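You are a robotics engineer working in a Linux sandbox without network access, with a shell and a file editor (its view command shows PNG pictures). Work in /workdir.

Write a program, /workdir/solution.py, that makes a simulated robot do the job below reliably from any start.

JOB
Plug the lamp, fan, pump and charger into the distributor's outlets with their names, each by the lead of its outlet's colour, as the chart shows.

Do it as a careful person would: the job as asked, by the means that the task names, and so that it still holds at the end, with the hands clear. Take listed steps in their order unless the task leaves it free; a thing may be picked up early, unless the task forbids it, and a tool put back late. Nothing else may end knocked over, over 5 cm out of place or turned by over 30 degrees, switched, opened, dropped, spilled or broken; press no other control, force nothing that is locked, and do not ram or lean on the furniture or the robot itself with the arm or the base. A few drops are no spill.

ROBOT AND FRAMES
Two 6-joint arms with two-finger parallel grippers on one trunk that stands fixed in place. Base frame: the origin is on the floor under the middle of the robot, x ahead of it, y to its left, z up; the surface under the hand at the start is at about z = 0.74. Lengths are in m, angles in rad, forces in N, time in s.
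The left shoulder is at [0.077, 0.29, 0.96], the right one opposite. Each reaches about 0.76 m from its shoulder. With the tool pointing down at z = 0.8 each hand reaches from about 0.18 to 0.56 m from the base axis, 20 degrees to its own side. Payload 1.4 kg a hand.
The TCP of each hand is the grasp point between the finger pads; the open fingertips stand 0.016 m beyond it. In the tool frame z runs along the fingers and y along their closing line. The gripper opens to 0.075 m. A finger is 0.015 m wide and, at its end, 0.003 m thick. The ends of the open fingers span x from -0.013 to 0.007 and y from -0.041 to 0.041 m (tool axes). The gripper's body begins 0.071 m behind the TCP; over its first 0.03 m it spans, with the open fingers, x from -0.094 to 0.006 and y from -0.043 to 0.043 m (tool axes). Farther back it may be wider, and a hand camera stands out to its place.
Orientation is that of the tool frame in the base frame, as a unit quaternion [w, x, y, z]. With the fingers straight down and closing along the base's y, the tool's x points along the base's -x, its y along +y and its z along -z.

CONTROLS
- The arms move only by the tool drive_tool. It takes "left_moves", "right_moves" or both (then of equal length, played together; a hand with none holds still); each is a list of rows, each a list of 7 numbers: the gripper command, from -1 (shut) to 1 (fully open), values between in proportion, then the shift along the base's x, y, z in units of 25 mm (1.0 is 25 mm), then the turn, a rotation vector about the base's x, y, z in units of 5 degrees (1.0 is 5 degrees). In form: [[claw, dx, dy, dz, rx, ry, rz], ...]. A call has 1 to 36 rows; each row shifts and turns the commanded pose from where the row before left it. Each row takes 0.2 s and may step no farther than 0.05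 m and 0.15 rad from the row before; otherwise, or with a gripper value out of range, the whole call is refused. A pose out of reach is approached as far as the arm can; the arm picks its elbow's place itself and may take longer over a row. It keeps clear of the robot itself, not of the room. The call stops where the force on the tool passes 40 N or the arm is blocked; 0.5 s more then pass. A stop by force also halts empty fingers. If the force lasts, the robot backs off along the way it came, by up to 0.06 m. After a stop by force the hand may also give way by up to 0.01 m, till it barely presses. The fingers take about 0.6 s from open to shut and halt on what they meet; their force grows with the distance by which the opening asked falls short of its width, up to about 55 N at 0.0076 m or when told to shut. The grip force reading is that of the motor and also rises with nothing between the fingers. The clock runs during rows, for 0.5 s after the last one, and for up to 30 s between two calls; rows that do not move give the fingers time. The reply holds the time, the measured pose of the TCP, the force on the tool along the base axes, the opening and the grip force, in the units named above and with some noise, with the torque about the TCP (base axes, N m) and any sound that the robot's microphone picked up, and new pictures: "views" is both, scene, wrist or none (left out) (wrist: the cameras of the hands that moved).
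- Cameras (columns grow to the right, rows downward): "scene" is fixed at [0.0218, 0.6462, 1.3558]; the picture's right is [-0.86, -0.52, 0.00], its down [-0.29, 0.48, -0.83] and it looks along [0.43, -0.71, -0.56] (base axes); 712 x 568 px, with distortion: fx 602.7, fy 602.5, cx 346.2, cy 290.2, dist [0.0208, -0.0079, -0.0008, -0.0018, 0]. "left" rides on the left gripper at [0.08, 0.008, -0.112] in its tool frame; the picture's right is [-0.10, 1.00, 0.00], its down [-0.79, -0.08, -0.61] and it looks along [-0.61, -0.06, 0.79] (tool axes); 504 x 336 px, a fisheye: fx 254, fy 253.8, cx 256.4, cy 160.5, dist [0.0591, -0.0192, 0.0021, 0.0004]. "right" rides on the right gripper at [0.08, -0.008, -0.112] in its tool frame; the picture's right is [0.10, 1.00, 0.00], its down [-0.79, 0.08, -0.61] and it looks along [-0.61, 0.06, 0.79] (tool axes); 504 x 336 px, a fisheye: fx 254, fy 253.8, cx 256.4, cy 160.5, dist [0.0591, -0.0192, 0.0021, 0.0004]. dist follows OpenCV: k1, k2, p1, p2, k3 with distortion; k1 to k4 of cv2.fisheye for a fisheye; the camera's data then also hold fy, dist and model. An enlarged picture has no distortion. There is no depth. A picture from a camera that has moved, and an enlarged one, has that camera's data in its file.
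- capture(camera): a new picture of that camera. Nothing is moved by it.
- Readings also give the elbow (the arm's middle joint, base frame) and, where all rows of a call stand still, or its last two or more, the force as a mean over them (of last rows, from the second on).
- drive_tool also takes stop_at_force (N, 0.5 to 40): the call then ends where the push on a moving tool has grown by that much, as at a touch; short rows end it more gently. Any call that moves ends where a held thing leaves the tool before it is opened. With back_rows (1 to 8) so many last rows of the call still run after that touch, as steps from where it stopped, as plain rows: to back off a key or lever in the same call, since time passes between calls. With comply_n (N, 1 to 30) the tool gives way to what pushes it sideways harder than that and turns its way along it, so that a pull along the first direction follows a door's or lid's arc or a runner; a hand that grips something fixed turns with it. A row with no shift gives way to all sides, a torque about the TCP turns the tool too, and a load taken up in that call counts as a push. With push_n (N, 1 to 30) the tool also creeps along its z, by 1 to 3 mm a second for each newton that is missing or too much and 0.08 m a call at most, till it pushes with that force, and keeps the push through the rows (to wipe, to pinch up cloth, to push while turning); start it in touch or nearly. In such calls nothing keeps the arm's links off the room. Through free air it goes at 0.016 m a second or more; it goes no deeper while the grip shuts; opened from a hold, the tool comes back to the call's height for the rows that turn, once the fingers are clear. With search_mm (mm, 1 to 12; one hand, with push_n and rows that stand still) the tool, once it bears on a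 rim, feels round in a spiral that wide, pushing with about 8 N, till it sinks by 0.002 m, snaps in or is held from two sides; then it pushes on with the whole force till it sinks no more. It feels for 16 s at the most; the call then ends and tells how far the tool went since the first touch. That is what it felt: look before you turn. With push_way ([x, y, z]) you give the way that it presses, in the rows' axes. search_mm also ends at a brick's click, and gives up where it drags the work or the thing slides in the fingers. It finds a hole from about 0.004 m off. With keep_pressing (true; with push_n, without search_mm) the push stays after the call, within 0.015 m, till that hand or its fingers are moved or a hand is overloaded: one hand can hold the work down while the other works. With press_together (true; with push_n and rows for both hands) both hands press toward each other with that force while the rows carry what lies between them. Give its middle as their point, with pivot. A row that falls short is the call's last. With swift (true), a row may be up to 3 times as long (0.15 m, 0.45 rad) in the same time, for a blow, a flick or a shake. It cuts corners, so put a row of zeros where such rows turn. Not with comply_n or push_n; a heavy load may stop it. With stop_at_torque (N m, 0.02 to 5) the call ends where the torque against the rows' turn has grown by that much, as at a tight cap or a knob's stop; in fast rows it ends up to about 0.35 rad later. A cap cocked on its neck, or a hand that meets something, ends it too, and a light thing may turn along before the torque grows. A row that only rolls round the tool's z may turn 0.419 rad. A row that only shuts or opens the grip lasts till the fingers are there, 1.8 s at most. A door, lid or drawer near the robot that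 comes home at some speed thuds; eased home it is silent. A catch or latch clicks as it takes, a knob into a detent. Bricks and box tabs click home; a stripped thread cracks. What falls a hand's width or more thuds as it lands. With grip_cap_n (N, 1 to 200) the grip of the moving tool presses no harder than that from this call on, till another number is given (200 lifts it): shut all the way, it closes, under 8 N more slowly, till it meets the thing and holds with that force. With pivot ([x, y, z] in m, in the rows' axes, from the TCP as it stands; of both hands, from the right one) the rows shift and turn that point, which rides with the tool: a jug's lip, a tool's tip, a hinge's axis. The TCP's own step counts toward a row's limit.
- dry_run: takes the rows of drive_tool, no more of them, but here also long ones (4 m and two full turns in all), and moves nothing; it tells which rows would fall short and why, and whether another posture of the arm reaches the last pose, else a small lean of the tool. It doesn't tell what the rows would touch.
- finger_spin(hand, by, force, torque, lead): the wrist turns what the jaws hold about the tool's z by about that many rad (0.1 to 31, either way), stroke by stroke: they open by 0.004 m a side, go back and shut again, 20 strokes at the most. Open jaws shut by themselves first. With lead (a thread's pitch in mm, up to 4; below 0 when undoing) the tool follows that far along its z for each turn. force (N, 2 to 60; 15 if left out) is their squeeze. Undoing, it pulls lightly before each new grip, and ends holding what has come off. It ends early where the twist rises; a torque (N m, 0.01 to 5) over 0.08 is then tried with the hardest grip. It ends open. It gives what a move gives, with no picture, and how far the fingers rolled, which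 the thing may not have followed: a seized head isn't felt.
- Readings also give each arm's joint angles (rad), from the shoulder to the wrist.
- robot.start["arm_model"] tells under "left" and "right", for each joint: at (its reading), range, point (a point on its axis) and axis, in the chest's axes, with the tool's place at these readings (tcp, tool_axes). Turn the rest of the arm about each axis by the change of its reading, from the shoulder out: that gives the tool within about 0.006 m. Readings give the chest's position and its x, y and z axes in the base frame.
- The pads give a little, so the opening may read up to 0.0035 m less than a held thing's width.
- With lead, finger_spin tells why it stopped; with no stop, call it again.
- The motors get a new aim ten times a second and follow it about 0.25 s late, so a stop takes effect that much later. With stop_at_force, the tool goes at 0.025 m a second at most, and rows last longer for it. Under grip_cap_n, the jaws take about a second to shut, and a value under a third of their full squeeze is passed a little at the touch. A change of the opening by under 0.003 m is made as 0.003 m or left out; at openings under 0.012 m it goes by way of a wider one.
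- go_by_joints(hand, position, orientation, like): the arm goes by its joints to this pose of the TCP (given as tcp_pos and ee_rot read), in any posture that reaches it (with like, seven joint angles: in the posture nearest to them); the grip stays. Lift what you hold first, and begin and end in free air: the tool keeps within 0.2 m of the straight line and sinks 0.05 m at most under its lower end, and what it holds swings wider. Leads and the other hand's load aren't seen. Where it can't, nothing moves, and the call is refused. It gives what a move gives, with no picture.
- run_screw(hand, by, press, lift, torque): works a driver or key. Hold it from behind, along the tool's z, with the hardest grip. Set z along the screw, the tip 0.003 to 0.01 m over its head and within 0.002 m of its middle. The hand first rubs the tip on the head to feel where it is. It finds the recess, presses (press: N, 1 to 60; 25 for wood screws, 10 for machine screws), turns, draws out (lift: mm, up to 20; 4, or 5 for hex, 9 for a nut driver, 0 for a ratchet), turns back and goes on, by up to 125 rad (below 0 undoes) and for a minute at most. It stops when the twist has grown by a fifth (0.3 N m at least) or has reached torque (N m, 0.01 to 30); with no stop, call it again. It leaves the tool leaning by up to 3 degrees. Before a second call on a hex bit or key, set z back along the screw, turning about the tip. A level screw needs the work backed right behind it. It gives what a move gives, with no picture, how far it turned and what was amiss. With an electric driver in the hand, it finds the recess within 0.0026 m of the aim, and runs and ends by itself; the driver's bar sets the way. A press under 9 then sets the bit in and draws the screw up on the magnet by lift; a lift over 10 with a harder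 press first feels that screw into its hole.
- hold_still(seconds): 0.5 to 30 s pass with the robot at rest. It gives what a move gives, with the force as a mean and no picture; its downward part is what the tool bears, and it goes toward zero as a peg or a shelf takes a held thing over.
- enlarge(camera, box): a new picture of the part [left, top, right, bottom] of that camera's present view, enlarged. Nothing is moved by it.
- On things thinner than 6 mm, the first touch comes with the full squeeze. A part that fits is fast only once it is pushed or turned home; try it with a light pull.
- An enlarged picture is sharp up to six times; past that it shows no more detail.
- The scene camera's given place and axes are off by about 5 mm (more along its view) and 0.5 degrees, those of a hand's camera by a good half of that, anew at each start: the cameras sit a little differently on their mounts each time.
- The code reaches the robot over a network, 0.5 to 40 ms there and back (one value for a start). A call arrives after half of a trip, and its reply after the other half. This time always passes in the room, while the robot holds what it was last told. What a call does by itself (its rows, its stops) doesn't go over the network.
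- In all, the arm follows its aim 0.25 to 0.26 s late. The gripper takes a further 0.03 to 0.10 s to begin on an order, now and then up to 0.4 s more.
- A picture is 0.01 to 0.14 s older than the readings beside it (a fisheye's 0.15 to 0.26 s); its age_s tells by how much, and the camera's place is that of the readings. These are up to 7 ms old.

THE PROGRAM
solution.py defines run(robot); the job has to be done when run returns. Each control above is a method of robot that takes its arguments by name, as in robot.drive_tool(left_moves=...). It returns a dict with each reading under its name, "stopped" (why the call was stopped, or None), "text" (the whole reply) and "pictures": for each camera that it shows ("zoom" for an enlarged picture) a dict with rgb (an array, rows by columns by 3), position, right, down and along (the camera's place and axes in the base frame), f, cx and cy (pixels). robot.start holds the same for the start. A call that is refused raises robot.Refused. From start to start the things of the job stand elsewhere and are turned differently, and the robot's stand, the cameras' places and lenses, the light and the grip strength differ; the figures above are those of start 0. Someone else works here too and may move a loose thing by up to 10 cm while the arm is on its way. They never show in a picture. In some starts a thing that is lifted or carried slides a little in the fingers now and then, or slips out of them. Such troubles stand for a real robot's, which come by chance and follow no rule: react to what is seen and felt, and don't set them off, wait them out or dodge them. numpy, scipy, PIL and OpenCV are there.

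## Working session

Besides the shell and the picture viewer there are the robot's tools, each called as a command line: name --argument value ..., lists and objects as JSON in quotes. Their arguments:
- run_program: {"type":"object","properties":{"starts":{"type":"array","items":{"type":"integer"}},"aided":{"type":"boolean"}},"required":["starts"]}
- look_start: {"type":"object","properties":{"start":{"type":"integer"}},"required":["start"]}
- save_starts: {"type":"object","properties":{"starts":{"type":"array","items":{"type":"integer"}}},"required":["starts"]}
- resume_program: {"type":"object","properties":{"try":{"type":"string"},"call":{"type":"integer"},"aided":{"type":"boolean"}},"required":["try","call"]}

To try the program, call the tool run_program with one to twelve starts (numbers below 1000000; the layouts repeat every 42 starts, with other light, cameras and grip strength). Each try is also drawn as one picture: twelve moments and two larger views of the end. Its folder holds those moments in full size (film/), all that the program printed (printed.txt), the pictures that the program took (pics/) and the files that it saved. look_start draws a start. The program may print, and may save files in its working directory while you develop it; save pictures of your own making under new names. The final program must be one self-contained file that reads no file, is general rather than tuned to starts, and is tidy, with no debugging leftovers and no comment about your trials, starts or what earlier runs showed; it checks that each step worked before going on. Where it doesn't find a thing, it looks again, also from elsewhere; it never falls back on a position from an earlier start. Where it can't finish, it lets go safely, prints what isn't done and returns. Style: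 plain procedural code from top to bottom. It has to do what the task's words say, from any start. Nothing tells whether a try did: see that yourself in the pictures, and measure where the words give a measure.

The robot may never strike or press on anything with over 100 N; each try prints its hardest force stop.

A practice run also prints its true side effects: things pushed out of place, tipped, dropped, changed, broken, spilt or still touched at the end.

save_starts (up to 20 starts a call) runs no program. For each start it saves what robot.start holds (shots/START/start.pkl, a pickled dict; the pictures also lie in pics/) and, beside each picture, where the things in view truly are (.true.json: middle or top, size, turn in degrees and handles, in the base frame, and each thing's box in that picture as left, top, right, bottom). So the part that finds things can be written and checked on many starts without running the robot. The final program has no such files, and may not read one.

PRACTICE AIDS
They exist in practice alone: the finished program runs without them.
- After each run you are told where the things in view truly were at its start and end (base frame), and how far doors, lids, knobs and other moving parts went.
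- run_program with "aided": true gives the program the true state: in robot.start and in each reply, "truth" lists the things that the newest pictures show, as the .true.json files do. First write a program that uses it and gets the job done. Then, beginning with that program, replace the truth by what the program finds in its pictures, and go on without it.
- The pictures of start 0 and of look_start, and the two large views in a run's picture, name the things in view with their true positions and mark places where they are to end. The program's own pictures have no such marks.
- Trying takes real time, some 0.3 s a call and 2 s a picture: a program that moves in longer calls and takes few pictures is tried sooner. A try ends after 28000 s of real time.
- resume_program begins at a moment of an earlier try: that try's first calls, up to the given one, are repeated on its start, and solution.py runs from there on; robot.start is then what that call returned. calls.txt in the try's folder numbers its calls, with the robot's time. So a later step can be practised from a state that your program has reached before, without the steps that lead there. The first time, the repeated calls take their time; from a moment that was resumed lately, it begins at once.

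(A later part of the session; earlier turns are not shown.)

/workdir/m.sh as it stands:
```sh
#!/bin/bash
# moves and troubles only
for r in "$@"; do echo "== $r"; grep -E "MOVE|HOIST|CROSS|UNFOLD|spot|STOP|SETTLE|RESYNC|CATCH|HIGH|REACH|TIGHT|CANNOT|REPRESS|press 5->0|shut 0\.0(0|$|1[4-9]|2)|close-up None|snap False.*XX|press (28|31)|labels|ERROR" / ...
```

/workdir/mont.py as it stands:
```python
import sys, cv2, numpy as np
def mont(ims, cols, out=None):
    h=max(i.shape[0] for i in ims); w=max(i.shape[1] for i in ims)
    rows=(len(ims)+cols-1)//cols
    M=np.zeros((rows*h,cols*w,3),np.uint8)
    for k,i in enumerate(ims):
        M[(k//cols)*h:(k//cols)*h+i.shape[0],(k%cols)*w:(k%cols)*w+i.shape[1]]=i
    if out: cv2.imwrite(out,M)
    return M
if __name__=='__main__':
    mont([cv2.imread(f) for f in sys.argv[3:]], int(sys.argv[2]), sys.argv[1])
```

run_program --starts '[13,33,6,3]' --aided true

```text
start 13: the program ran to its end; ended at 942 s after 518 calls; force stops 0; side effects: none; picture: runs/024_start13/film.png
truly, at the start (base frame, m): yellow lead middle [0.371, -0.217, 0.744]; yellow plug middle [0.402, -0.346, 0.747], turned -156.0 degrees; yellow plug middle [0.445, -0.328, 0.747], turned -161.0 degrees; green lead middle [0.386, 0.05, 0.743]; green plug middle [0.382, 0.183, 0.747], turned -8.0 degrees; green plug middle [0.427, 0.176, 0.747], turned -8.0 degrees; blue lead middle [0.301, -0.03, 0.743]; blue plug middle [0.275, 0.101, 0.747], turned 1.0 degrees; blue plug middle [0.32, 0.102, 0.747], turned 1.0 degrees; red lead middle [0.354, -0.208, 0.745]; red plug middle [0.297, -0.329, 0.747], turned 162.0 degrees; red plug middle [0.344, -0.34, 0.747], turned 162.0 degrees; walnut wedge middle [0.457, 0.355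, 0.751], turned 0.0 degrees
truly, at the end (base frame, m): yellow lead middle [0.367, 0.068, 0.77]; yellow plug middle [0.469, -0.03, 0.776], turned -149.0 degrees; yellow plug middle [0.469, 0.2, 0.776], turned -90.0 degrees; green lead middle [0.375, -0.031, 0.764]; green plug middle [0.469, 0.08, 0.776], turned 90.0 degrees; green plug middle [0.469, -0.15, 0.776], turned -92.0 degrees; blue lead middle [0.35, -0.144, 0.758]; blue plug middle [0.469, -0.07, 0.776], turned -90.0 degrees; blue plug middle [0.468, -0.259, 0.775], turned -92.0 degrees; red lead middle [0.347, 0.032, 0.755]; red plug middle [0.358, -0.126, 0.747], turned -168.0 degrees; red plug middle [0.291, -0.054, 0.747], turned -27.0 degrees; oak guard rail middle [0.345, 0.52, 0.744], turned -90.0 degrees; walnut wedge middle [0.457, 0.355, 0.751], turned 0.0 degrees; white shelf strip middle [0.5, 0.43, 0.776], turned 0.0 degrees; white shelf strip middle [0.5, 0.485, 0.776], turned 0.0 degrees

start 33: the program ran to its end; ended at 676 s after 456 calls; force stops 0; side effects: none; picture: runs/024_start33/film.png
truly, at the start (base frame, m): yellow lead middle [0.355, -0.106, 0.744]; yellow plug middle [0.408, -0.23, 0.747], turned -150.0 degrees; yellow plug middle [0.444, -0.204, 0.747], turned -150.0 degrees; green lead middle [0.424, 0.074, 0.743]; green plug middle [0.412, 0.206, 0.747], turned -5.0 degrees; green plug middle [0.457, 0.203, 0.747], turned -5.0 degrees; blue lead middle [0.327, 0.108, 0.743]; blue plug middle [0.283, 0.233, 0.747], turned 9.0 degrees; blue plug middle [0.328, 0.24, 0.747], turned 9.0 degrees; red lead middle [0.324, -0.12, 0.745]; red plug middle [0.31, -0.26, 0.747], turned 179.0 degrees; red plug middle [0.332, -0.241, 0.747],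 turned 170.0 degrees; walnut wedge middle [0.457, 0.455, 0.751], turned 0.0 degrees
truly, at the end (base frame, m): yellow lead middle [0.351, 0.181, 0.76]; yellow plug middle [0.469, 0.3, 0.776], turned 91.0 degrees; yellow plug middle [0.469, 0.07, 0.776], turned 90.0 degrees; green lead middle [0.438, 0.037, 0.765]; green plug middle [0.469, 0.18, 0.776], turned 161.0 degrees; green plug middle [0.469, -0.05, 0.776], turned -90.0 degrees; blue lead middle [0.35, -0.057, 0.76]; blue plug middle [0.466, 0.029, 0.775], turned -89.0 degrees; blue plug middle [0.469, -0.16, 0.776], turned -91.0 degrees; red lead middle [0.389, -0.13, 0.759]; red plug middle [0.469, -0.28, 0.776], turned -91.0 degrees; red plug middle [0.469, -0.01, 0.776], turned -90.0 degrees; step ladder middle [0.337, -0.714, 0.957], turned -90.0 degrees; walnut wedge middle [0.457, 0.455, 0.751], turned 0.0 degrees; white shelf strip middle [0.5, 0.53, 0.776], turned 0.0 degrees; white shelf strip middle [0.5, 0.585, 0.776], turned 0.0 degrees

start 6: the program ran to its end; ended at 585 s after 376 calls; force stops 0; side effects: none; picture: runs/024_start6/film.png
truly, at the start (base frame, m): yellow lead middle [0.422, -0.077, 0.744]; yellow plug middle [0.412, -0.193, 0.747], turned -162.0 degrees; yellow plug middle [0.455, -0.219, 0.747], turned -173.0 degrees; green lead middle [0.419, 0.033, 0.744]; green plug middle [0.393, 0.159, 0.747], turned -7.0 degrees; green plug middle [0.44, 0.167, 0.747], turned 8.0 degrees; blue lead middle [0.319, 0.139, 0.743]; blue plug middle [0.292, 0.269, 0.747], turned 2.0 degrees; blue plug middle [0.337, 0.271, 0.747], turned 2.0 degrees; red lead middle [0.315, -0.167, 0.743]; red plug middle [0.283, -0.296, 0.747], turned 176.0 degrees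; red plug middle [0.327, -0.299, 0.747], turned 176.0 degrees
truly, at the end (base frame, m): yellow lead middle [0.354, 0.122, 0.756]; yellow plug middle [0.469, 0.02, 0.776], turned -90.0 degrees; yellow plug middle [0.469, 0.25, 0.776], turned -90.0 degrees; green lead middle [0.435, -0.021, 0.764]; green plug middle [0.469, 0.129, 0.776], turned -99.0 degrees; green plug middle [0.468, -0.1, 0.777], turned -90.0 degrees; blue lead middle [0.346, -0.116, 0.758]; blue plug middle [0.469, -0.02, 0.776], turned -90.0 degrees; blue plug middle [0.468, -0.21, 0.777], turned -90.0 degrees; red lead middle [0.359, -0.194, 0.757]; red plug middle [0.468, -0.33, 0.776], turned -91.0 degrees; red plug middle [0.469, -0.06, 0.776], turned -89.0 degrees; oak guard rail middle [0.345, 0.57, 0.744], turned -90.0 degrees; walnut wedge middle [0.457, 0.405, 0.751], turned 0.0 degrees; step ladder middle [0.337, -0.764, 0.957], turned -90.0 degrees; white shelf strip middle [0.5, 0.48, 0.776], turned 0.0 degrees

start 3: the program ran to its end; ended at 697 s after 420 calls; force stops 0; side effects: none; picture: runs/024_start3/film.png
truly, at the start (base frame, m): yellow lead middle [0.338, -0.185, 0.743]; yellow plug middle [0.387, -0.308, 0.747], turned -148.0 degrees; yellow plug middle [0.426, -0.285, 0.747], turned -148.0 degrees; green lead middle [0.452, 0.243, 0.743]; green plug middle [0.487, 0.325, 0.747], turned 24.0 degrees; green plug middle [0.528, 0.343, 0.747], turned 24.0 degrees; blue lead middle [0.285, 0.104, 0.743]; blue plug middle [0.308, 0.235, 0.747], turned -20.0 degrees; blue plug middle [0.35, 0.22, 0.747], turned -20.0 degrees; red lead middle [0.277, -0.194, 0.744]; red plug middle [0.288, -0.328, 0.747], turned -165.0 degrees; red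 plug middle [0.331, -0.315, 0.747], turned -165.0 degrees
truly, at the end (base frame, m): yellow lead middle [0.351, 0.134, 0.757]; yellow plug middle [0.469, 0.02, 0.776], turned -91.0 degrees; yellow plug middle [0.469, 0.25, 0.776], turned -90.0 degrees; green lead middle [0.391, 0.057, 0.758]; green plug middle [0.469, 0.13, 0.776], turned -90.0 degrees; green plug middle [0.469, -0.1, 0.776], turned -90.0 degrees; blue lead middle [0.347, -0.115, 0.756]; blue plug middle [0.469, -0.02, 0.776], turned -90.0 degrees; blue plug middle [0.469, -0.21, 0.776], turned -90.0 degrees; red lead middle [0.36, -0.19, 0.758]; red plug middle [0.469, -0.33, 0.776], turned -90.0 degrees; red plug middle [0.469, -0.06, 0.776], turned -90.0 degrees; oak guard rail middle [0.345, 0.57, 0.744], turned -90.0 degrees; walnut wedge middle [0.457, 0.405, 0.751], turned 0.0 degrees; white shelf strip middle [0.5, 0.48, 0.776], turned 0.0 degrees; step ladder middle [0.337, -0.764, 0.957], turned -90.0 degrees
```

```bash
cd /workdir && ./m.sh 024_start13 024_start33 024_start6 024_start3; cat runs/024_start13/printed.txt runs/024_start33/printed.txt; grep " socket " runs/024_start33/log.txt | cut -c1-200
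```

```text
== 024_start13
 26.3 labels (0, 2, 3, 1) margin 0.90
 29.9 TIGHT []
 40.6 CROSS yellow/red CROSS red/yellow
 40.6 right red (-140,-250,6.1 h-107) -> -0.02 c0.12
 116.8 right red (-181,-215,6.4 h-111) -> -0.29 [0.2, ] c0.42
 181.5 right green (-57,266,6.1 h80) -> -0.06 [-0.2, 0.55, 0.0, -0.008] c0.69
 224.4 press 5->0 depth 2.9 F [-1.3, 0.4, 0.4] snap False
 264.7 right green (-144,214,5.7 h78) -> 0.17 [0.0, 0.55, 0.0, -0.008] c1.70
 327.8 right blue (-171,191,7.8 h94) -> -0.17 c0.04
 368.4 STOP right row 10 (right hand): the arm was blocked
 368.4 press 28.0->4.0 depth 11.6 F [-0.8, -0.1, -1.5] snap True
 391.4 right blue (-213,123,5.7 h89) -> 0.02 c0.14
 450.8 right yellow (-25,-236,6.1 h-62) -> 0.29 [0.0, 0.55, 0.0, -0.008] roll 0.55 c2.08
 469.8 HOIST [-0.07 -0.074 0.52 ] 0.8 0
 499.9 press 5->0 depth 3.6 F [-0.5, 2.2, 1.9] snap False
 539.5 right yellow (-91,-136,10 h-111) -> 0.06 [0.4, ] c1.23
 556.9 shut 0.0026
 570.3 left yellow (-103,-137,6.1 h-101) -> 0.06 [0.0, 0.45, 0.3, -0.008] c2.47
 596.7 right yellow (-106,-138,12 h-99) -> 0.06 c5.12
 641.6 left yellow (-105,-136,8.4 h-98) -> 0.06 [0.0, 0.45, 0.3, -0.008] c5.57
 696.0 right yellow (-106,-137,12 h-99) -> None [3.142, 0.45, 0.0, 0.0] c7.08
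 720.4 spot (-140,210,7.0 h-45)
 725.2 CATCH UP right [ 0.144 0.007 0.048 -0.03 0.05 0.007] []
 782.3 right yellow (-117,-120,7.1 h-78) -> 0.06 c4.79
 798.3 shut 0.018
 846.3 right yellow (-117,-120,7.4 h-78) -> None [0.0, 0.45, 0.0, -0.032] c6.75
 862.1 shut 0.0012
 863.9 spot (-140,300,7.0 h45)
 863.9 HIGH carry
 887.8 left yellow (-134,314,6.2 h48) -> 0.06 c0.10
 910.4 HIGH carry
== 024_start33
 26.4 labels (0, 2, 3, 1) margin 0.90
 29.6 TIGHT []
 39.8 CROSS yellow/red CROSS red/yellow
 39.8 right red (-152,-250,6.3 h-98) -> -0.02 [0.2, ] c0.72
 111.9 right red (-174,-259,5.8 h-94) -> -0.29 c0.02
 166.2 left green (-26,194,5.5 h82) -> -0.06 [0.0, 0.45, -0.3, -0.008] c1.22
 235.6 left green (-96,187,6.7 h92) -> 0.17 [-0.2, ] c0.44
 291.1 right blue (-156,234,5.7 h96) -> -0.17 [-0.2, 0.55, 0.0, -0.008] c0.64
 356.7 right blue (-186,184,6.3 h110) -> 0.02 c0.14
 404.7 press 28.0->4.0 depth 12.2 F [-3.7, 0.5, 1.3] snap False
 408.7 press 31.0->4.0 depth 12.2 F [-5.4, -0.4, 2.0] snap False
 430.0 press 28.0->4.0 depth 11.2 F [-3.7, -0.1, 0.9] snap False
 433.9 press 31.0->4.0 depth 11.1 F [-3.5, -1.2, -0.7] snap False
 455.3 press 28.0->4.0 depth 10.3 F [-4.7, -1.1, -2.4] snap False
 459.2 press 31.0->4.0 depth 10.5 F [-3.7, 0.5, 0.4] snap False
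 482.7 press 28.0->4.0 depth 10.9 F [-2.7, 0.6, 0.6] snap False
 486.6 press 31.0->4.0 depth 10.9 F [-4.8, -0.9, 1.2] snap False
 491.5 REPRESS
 520.9 right yellow (-60,-238,6.2 h-65) -> None c2.21
 539.8 spot (-110,120,7.0 h0)
 539.8 HOIST [-0.07 -0.24 0.52] 0.8 0
 568.3 left yellow (-106,125,6.6 h28) -> 0.29 c0.06
 625.6 left yellow (-130,-133,7.5 h-74) -> 0.06 c1.10
== 024_start6
 26.8 labels (0, 2, 3, 1) margin 0.85
 30.1 TIGHT []
 41.4 CROSS yellow/green CROSS green/yellow
 41.4 right red (-157,-259,6.4 h-93) -> -0.02 c0.12
 111.5 right red (-200,-176,7.4 h-70) -> -0.29 c0.02
 165.0 CROSS yellow/green CROSS green/yellow
 174.2 right green (-45,210,5.3 h95) -> -0.06 [0.0, 0.45, -0.3, -0.008] c0.84
 227.3 left green (-110,174,6.4 h89) -> 0.17 [-0.2, ] c0.44
 291.6 left yellow (-28,-160,5.8 h-83) -> 0.29 [0.2, 0.55, 0.3, -0.008] c1.71
 313.6 HOIST [-0.07 -0.072 0.52 ] 0.8 -0.5
 346.6 STOP left row 10 (left hand): the arm was blocked
 346.6 press 28.0->4.0 depth 10.4 F [-0.6, 0.5, -2.1] snap True
 369.2 left yellow (-41,-88,9.3 h-100) -> 0.06 [-0.4, 0.35, 0.3, -0.008] c2.49
 393.8 right yellow (-49,-91,18 h-68) -> 0.06 c1.27
 456.9 right blue (-148,312,6.2 h92) -> -0.17 [-0.2, 0.55, -0.3, -0.008] c1.39
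 479.7 HOIST [-0.07 0.192 0.52 ] 1.1 0
 514.1 press 28.0->4.0 depth 11.2 F [-4.0, -0.4, -0.4] snap True
 529.6 left blue (-122,178,6.2 h78) -> 0.02 c0.12
== 024_start3
 26.6 labels (0, 2, 3, 1) margin 0.90
 30.0 TIGHT []
 53.8 left green (0,365,9.1 h111) -> -0.06 [-0.2, 0.45, -0.3, -0.008] roll -0.2 c3.90
 62.6 close-up None
 88.3 left green (2,367,5.8 h110) -> None [3.142, 0.45, -0.3, 0.0] c5.39
 109.5 spot (-140,-30,7.0 h22)
 135.3 right green (-75,175,6.2 h106) -> -0.06 [0.0, 0.55, 0.0, -0.008] c0.30
 202.9 left green (-101,-52,5.5 h-4) -> 0.17 c0.04
 263.6 right blue (-135,260,6.8 h70) -> -0.17 [0.0, 0.55, 0.0, -0.008] c0.24
 343.6 right blue (-214,119,6.8 h87) -> 0.02 c0.14
 421.0 right yellow (-58,-245,5.9 h-58) -> None c2.20
 441.2 spot (-110,120,7.0 h0)
 441.2 HOIST [-0.07 -0.24 0.52] 0.8 0
 471.0 left yellow (-109,130,6.9 h9) -> 0.29 c0.02
 533.6 left yellow (-144,-106,7.1 h-90) -> 0.06 c0.44
 588.2 right red (-153,-275,6.1 h-75) -> -0.02 c0.12
 649.9 right red (-196,-287,6.3 h-78) -> -0.29 c0.02
  91.2    socket -0.02 (-15.9,-20.0,36.1 h0.2 p0.0) share 0.60 fill 1.00 TRUE [0.469, -0.01, 0.776] yaw -90.0 tilt 90
 157.4    socket -0.29 (-15.6,-287.1,36.0 h-0.2 p-1.0) share 0.91 fill 1.00 TRUE [0.469, -0.28, 0.776] yaw -90.0 tilt 90
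 217.8    socket -0.06 (-15.6,-60.1,36.2 h0.4 p0.5) share 0.55 fill 1.00 TRUE [0.469, -0.05, 0.776] yaw -90.0 tilt 90
 282.3    socket 0.17 (-16.1,170.0,36.1 h0.2 p-0.0) share 0.90 fill 1.00 TRUE [0.469, 0.18, 0.776] yaw 135.0 tilt 90
 340.9    socket -0.17 (-16.1,-169.8,36.1 h-0.4 p0.8) share 0.98 fill 1.00 TRUE [0.469, -0.16, 0.776] yaw -90.0 tilt 91
 491.5    socket 0.02 (-19.4,19.3,35.8 h1.5 p0.9) share 0.80 fill 1.00 TRUE [0.466, 0.029, 0.775] yaw -88.0 tilt 93
 506.6    socket 0.02 (-19.3,19.5,35.7 h1.2 p1.3) share 0.74 fill 1.00 TRUE [0.466, 0.029, 0.775] yaw -89.0 tilt 93
 611.9    socket 0.29 (-16.0,290.0,36.1 h0.4 p-0.4) share 0.93 fill 1.00 TRUE [0.469, 0.3, 0.776] yaw 90.0 tilt 90
 670.6    socket 0.06 (-16.2,60.1,36.0 h-0.1 p0.2) share 0.69 fill 1.00 TRUE [0.469, 0.07, 0.776] yaw 90.0 tilt 90
```

```bash
cd /workdir && awk '$1>=356 && $1<=510' runs/024_start33/log.txt | grep -v "score\|locate" | cut -c1-190
```

```text
 356.7 MOVE right blue (-186.7,184.7,6.3 h110.6 p0.2) -> 0.02 style [0.0, 0.45, 0.0, -0.008] roll 0 cost 0.14
 361.5    close-up (-185.4,191.8,9.9 h111.5 p1.3) fit 0.87 TRUE [0.298, 0.194, 0.747] yaw 21.0 tilt 90
 361.5    grip swept 0.0 opening 0.03 higher 0
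 365.6    close-up (-184.4,191.0,10.4 h111.4 p0.9) fit 0.84 TRUE [0.298, 0.194, 0.747] yaw 21.0 tilt 90
 365.6    grip swept 0.0 opening 0.03 higher 0
 374.7    down miss [-0.7 -0.1 -1.1]
 376.2    shut 0.013
 384.4    held (-79.5,21.1,40.2 h0.2 p1.3) share 0.71 change [ 0.1 -1.2  0.3 -0.5  0.1 -0.5] TRUE [0.402, 0.031, 0.781] yaw -90.0 tilt 91
 391.9    near -0.034 miss [ 0.1 -0.2 -0.2 -1.1  0.3 -0.3]
 392.8    near -0.031 miss [ 0.3 -0.4 -0.3  0.3 -0.3  2.6]
 393.7    near -0.029 miss [-0.1 -0.1  0.2 -0.8 -0.2  0.4]
 394.6    near -0.026 miss [-0.1 -0.1  0.2 -0.7  1.6  0.4]
 395.5    near -0.023 miss [-0.1 -0.1  0.1 -0.7  1.3  1. ]
 396.7    press 2->2 depth 4.7 off [-0.1 -0.3 -0.   4.6  0.7  0.8] F [-2.3, -0.9, -0.6] snap False
 397.8    press 5->5 depth 7.3 off [-0.2 -0.3 -0.3  7.2 -0.1 -0.7] F [-5.0, -0.7, -0.3] snap False
 398.9    press 9->9 depth 10.6 off [-0.3 -0.5 -0.3 10.5 -0.1 -0.5] F [-9.3, -0.2, 0.2] snap False
 401.4    press 24.0->4.0 depth 12.0 off [-0.3 -0.3 -0.3 11.9 -0.1 -0.5] F [-3.5, 1.7, 0.7] snap False
 404.7    press 28.0->4.0 depth 12.2 off [-0.6  0.3 -0.3 12.3  0.1  0. ] F [-3.7, 0.5, 1.3] snap False
 408.7    press 31.0->4.0 depth 12.2 off [-0.3  0.1 -0.3 12.2 -0.1 -0.4] F [-5.4, -0.4, 2.0] snap False
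 409.8    press 2->0 depth 10.6 off [-0.5  0.6 -0.1 10.7  0.  -0.4] F [-0.2, 0.2, 0.0] snap False
 411.7    held (-74.2,18.7,33.1 h-0.4 p1.3) share 0.68 change [ 0.2 -0.3 -0.2 -1.  -1.3 -1.5] TRUE [0.409, 0.029, 0.774] yaw -90.0 tilt 90
 417.2    near -0.034 miss [ 0.  -0.1  0.2 -0.5  0.8  0.3]
 418.1    near -0.031 miss [-0.1 -0.1  0.2 -0.9 -0.6 -0.3]
 419.0    near -0.029 miss [ 0.   0.1  0.1  0.1 -0.1  0.7]
 419.9    near -0.026 miss [ 0.   0.1  0.1 -0.1 -0.5 -0.1]
 420.8    near -0.023 miss [-0.1  0.1  0.1 -0.1 -0.5  0.2]
 421.9    press 2->2 depth 3.8 off [-0.3 -0.  -0.1  3.9 -1.5 -1.7] F [-1.2, 0.6, -0.4] snap False
 423.1    press 5->5 depth 6.5 off [-0.1 -0.1 -0.4  6.6 -1.4 -1.5] F [-4.6, -0.8, -0.8] snap False
 424.2    press 9->9 depth 9.5 off [-0.3 -0.5 -0.2  9.5 -1.5 -1.2] F [-7.1, 0.7, -0.2] snap False
 426.7    press 24.0->4.0 depth 11.1 off [-0.5 -0.2 -0.5 11.1 -1.3 -1.7] F [-3.2, -0.2, -0.5] snap False
 430.0    press 28.0->4.0 depth 11.2 off [-0.6 -0.1 -0.5 11.3 -1.3 -1.5] F [-3.7, -0.1, 0.9] snap False
 433.9    press 31.0->4.0 depth 11.1 off [-0.5 -0.1 -0.3 11.2 -1.4 -1.5] F [-3.5, -1.2, -0.7] snap False
 435.1    press 2->0 depth 9.4 off [-0.4  0.5 -0.2  9.6 -1.3 -1.6] F [-1.0, -0.9, 0.9] snap False
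 437.0    held (-76.3,16.9,33.7 h0.1 p-1.6) share 0.71 change [0.1 2.2 0.1 0.  0.9 1.3] TRUE [0.407, 0.027, 0.774] yaw -90.0 tilt 89
 442.4    near -0.034 miss [ 0.  -0.2  0.1 -1.8  0.3  0.4]
 443.3    near -0.031 miss [ 0.  -0.4  0.1 -0.1 -0.6  0.6]
 444.2    near -0.029 miss [ 0.   0.3  0.1  0.1 -0.2  0.1]
 445.2    near -0.026 miss [-0.2  0.5  0.1 -1.1 -0.5  0.2]
 446.1    near -0.023 miss [-0.2  0.8  0.1 -3.2 -0.2 -0.4]
 447.2    press 2->2 depth 2.7 off [-0.1 -0.6 -0.   2.6 -0.3 -3.4] F [0.0, -0.4, -1.1] snap False
 448.3    press 5->5 depth 5.4 off [-0.3 -0.6 -0.2  5.3 -0.2 -3.7] F [-4.7, -0.7, -2.4] snap False
 449.4    press 9->9 depth 9.1 off [-0.3 -0.9 -0.2  9.  -0.5 -2.9] F [-6.6, 3.2, 0.1] snap False
 452.0    press 24.0->4.0 depth 10.2 off [-0.2 -0.5 -0.3 10.2 -0.1 -3.3] F [-2.0, 1.0, -2.4] snap False
 455.3    press 28.0->4.0 depth 10.3 off [-0.4  0.1 -0.3 10.4 -0.2 -3.3] F [-4.7, -1.1, -2.4] snap False
 459.2    press 31.0->4.0 depth 10.5 off [-0.3  0.  -0.3 10.6 -0.2 -3.2] F [-3.7, 0.5, 0.4] snap False
 460.3    press 2->0 depth 8.6 off [-0.3  0.4 -0.1  8.7 -0.  -3.6] F [-1.2, 0.0, -0.9] snap False
 462.2    held (-74.8,19.1,35.7 h-0.1 p0.3) share 0.75 change [0.1 0.4 0.1 0.  0.1 0.4] TRUE [0.408, 0.029, 0.776] yaw -90.0 tilt 91
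 469.8    near -0.034 miss [ 0.3 -0.1  0.  -1.1  0.6 -0.5]
 470.7    near -0.031 miss [-0.1  0.  -0.1 -0.7  0.8 -0.4]
 471.7    near -0.029 miss [-0.1 -0.1 -0.1  0.2 -0.   0.7]
 472.6    near -0.026 miss [-0.3  0.  -0.1 -1.2  0.  -0. ]
 473.5    near -0.023 miss [-0.5  0.5  0.1 -3.4 -0.4 -0.4]
 474.6    press 2->2 depth 2.8 off [-0.2 -0.8 -0.1  2.7 -0.2  1.1] F [1.1, 1.6, -0.7] snap False
 475.7    press 5->5 depth 6.1 off [-0.1 -0.9 -0.   5.9 -0.3  1.1] F [-2.8, 0.8, -1.0] snap False
 476.9    press 9->9 depth 9.1 off [-0.3 -0.9 -0.2  8.9 -0.5  0.6] F [-9.9, -0.6, -0.2] snap False
 479.4    press 24.0->4.0 depth 10.6 off [-0.4 -0.5  0.3 10.5 -0.8  1.2] F [-3.0, 0.5, -1.3] snap False
 482.7    press 28.0->4.0 depth 10.9 off [-0.6 -0.3  0.5 10.8 -0.9  1.2] F [-2.7, 0.6, 0.6] snap False
 486.6    press 31.0->4.0 depth 10.9 off [-0.2  0.   0.5 10.9 -0.8  1.4] F [-4.8, -0.9, 1.2] snap False
 487.7    press 2->0 depth 8.9 off [-0.3  0.3  0.5  9.  -0.4  1.3] F [-0.3, 1.1, 2.3] snap False
 491.5    socket 0.02 (-19.4,19.3,35.8 h1.5 p0.9) share 0.80 fill 1.00 TRUE [0.466, 0.029, 0.775] yaw -88.0 tilt 93
 491.5    REPRESS
 497.5    down miss [0.2 0.9 0.1]
 499.1    shut 0.013
 502.0    press 24.0->4.0 depth 1.9 off [-0.1 -0.2  0.4  1.9 -0.9  0.5] F [-3.3, -0.2, -0.6] snap False
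 503.1    press 2->0 depth 0.8 off [-0.4  0.1  0.6  0.8 -0.7  0.2] F [0.2, -0.1, 0.5] snap False
 506.6    socket 0.02 (-19.3,19.5,35.7 h1.2 p1.3) share 0.74 fill 1.00 TRUE [0.466, 0.029, 0.775] yaw -89.0 tilt 93
```

```bash
cd /workdir && cat t9.py t27.py t29.py; ls runs/024_start33 runs/024_start33/film; tail -5 runs/024_start33/calls.txt
```

```text
import dev,sys
from dev import *
L=load(sys.argv[1]); ts=[float(a) for a in sys.argv[2:]]; ims=[]
for t in ts:
    e=min(L,key=lambda e:abs(e['time']-t))
    for p in e['pics']:
        im=bgr(dec(p)); im=cv2.resize(im,None,fx=336/im.shape[0],fy=336/im.shape[0]); cv2.putText(im,str(e['time']),(5,20),0,0.6,(255,255,255),2); ims.append(im)
    if len(e['pics'])==2: ims[-2:]=[np.concatenate(ims[-2:],1)]
mont(ims,2,'v/a.png')
# survey pictures before each move of a run
import dev,sys,re
from dev import *
for k,run in enumerate(sys.argv[1:]):
    L=load(run); ims=[]
    for line in open(f'runs/{run}/log.txt'):
        if ' MOVE ' in line:
            t=float(line.split()[0]); es=[e for e in L if e['time']<=t+0.05 and len(e['pics'])==1 and e['pics'][0].get('model')=='fisheye'][-2:]
            cell=0.0015
            xs,ys=np.meshgrid(np.arange(0.03,-0.27,-cell),np.arange(0.46,-0.41,-cell),indexing='ij')
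            P=np.stack([xs,ys,np.full_like(xs,0.008)],-1); out=np.zeros(xs.shape+(3,),np.uint8)
            es=sorted(es,key=lambda e:e['pics'][0]['camera'][1,3])
            for e,m in zip(es,(ys<0.0,ys>=0.0)):
                p=e['pics'][0]; im=sample(bgr(dec(p)),project(p,p['camera'],P)); out[m]=im[m]
            cv2.putText(out,' '.join(line.split()[:4])+' '+line.split('->')[1].split()[0],(5,14),0,0.45,(255,255,255),1); ims.append(out)
    mont(ims[:15],3,f'v/{"abcdef"[k]}.png')
import sys,glob,cv2
from mont import mont
ims=[]
for r in sys.argv[1:]:
    for f in sorted(glob.glob(f'runs/{r}/**/hoist_*.jpg',recursive=True)):
        im=cv2.imread(f)[0:520,100:620]; im=cv2.resize(im,(400,400)); cv2.putText(im,r[4:]+' '+f[-8:-4],(5,20),0,0.6,(255,255,255),2); ims.append(im)
mont(ims[:12],4,'v/h.png')
runs/024_start33:
calls.txt
film
film.png
hoist_0546.jpg
log.pkl
log.txt
pics
printed.txt
solution.py

runs/024_start33/film:
00_0s.png
01_26s.png
02_57s.png
03_92s.png
04_127s.png
05_164s.png
06_208s.png
07_263s.png
08_329s.png
09_459s.png
10_546s.png
11_676s.png
452 668.2 s drive_tool
453 669.3 s drive_tool
454 670.6 s drive_tool
455 671.2 s enlarge
456 675.8 s drive_tool
```

```bash
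cd /workdir && rm -f v/*.png; python3 t9.py 024_start33 384.4 391 491.5 506.6
```

```text
(no output)
```

View /workdir/v/a.png

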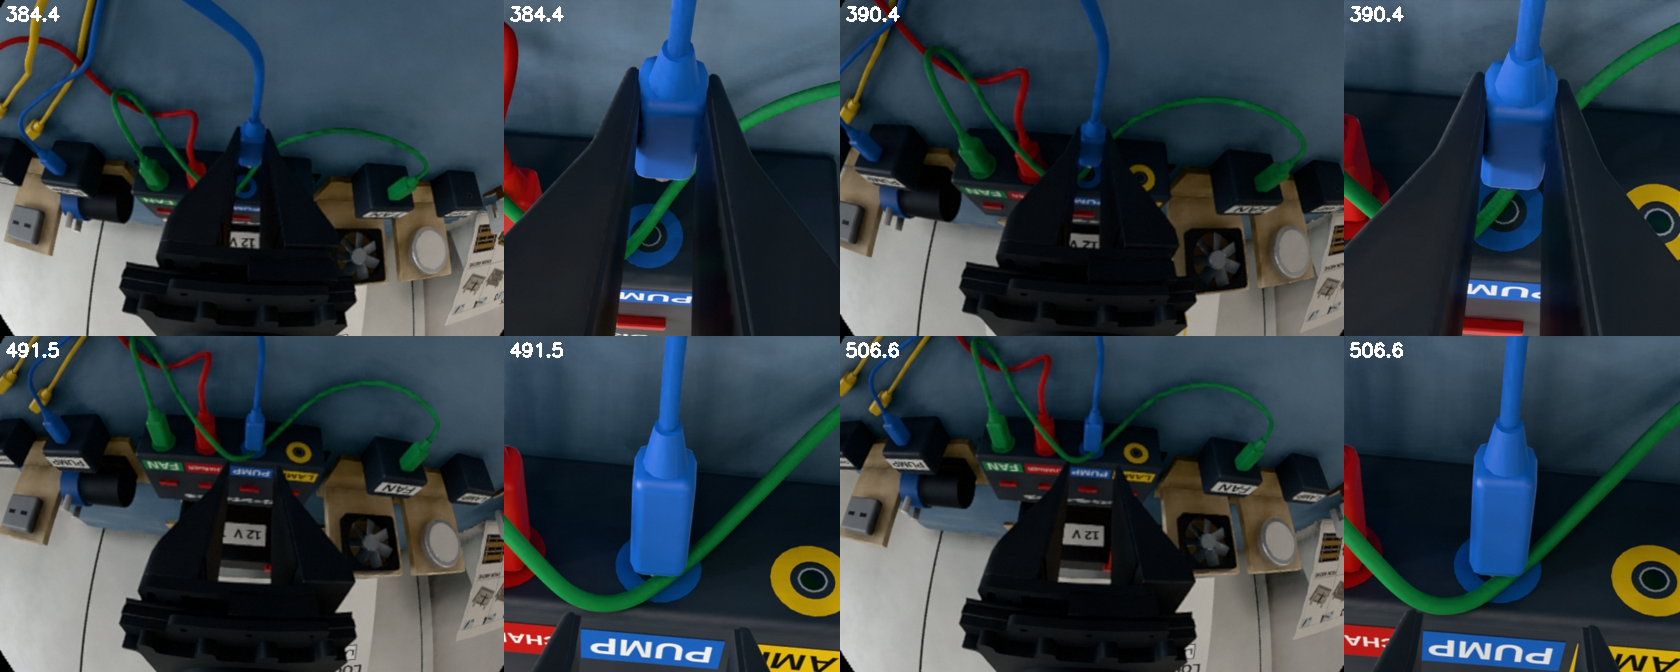

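```bash
cd /workdir && rm -f v/*.png; python3 t27.py 024_start13; python3 t29.py 024_start13 024_start33 024_start6 024_start3
```

```text
(no output)
```

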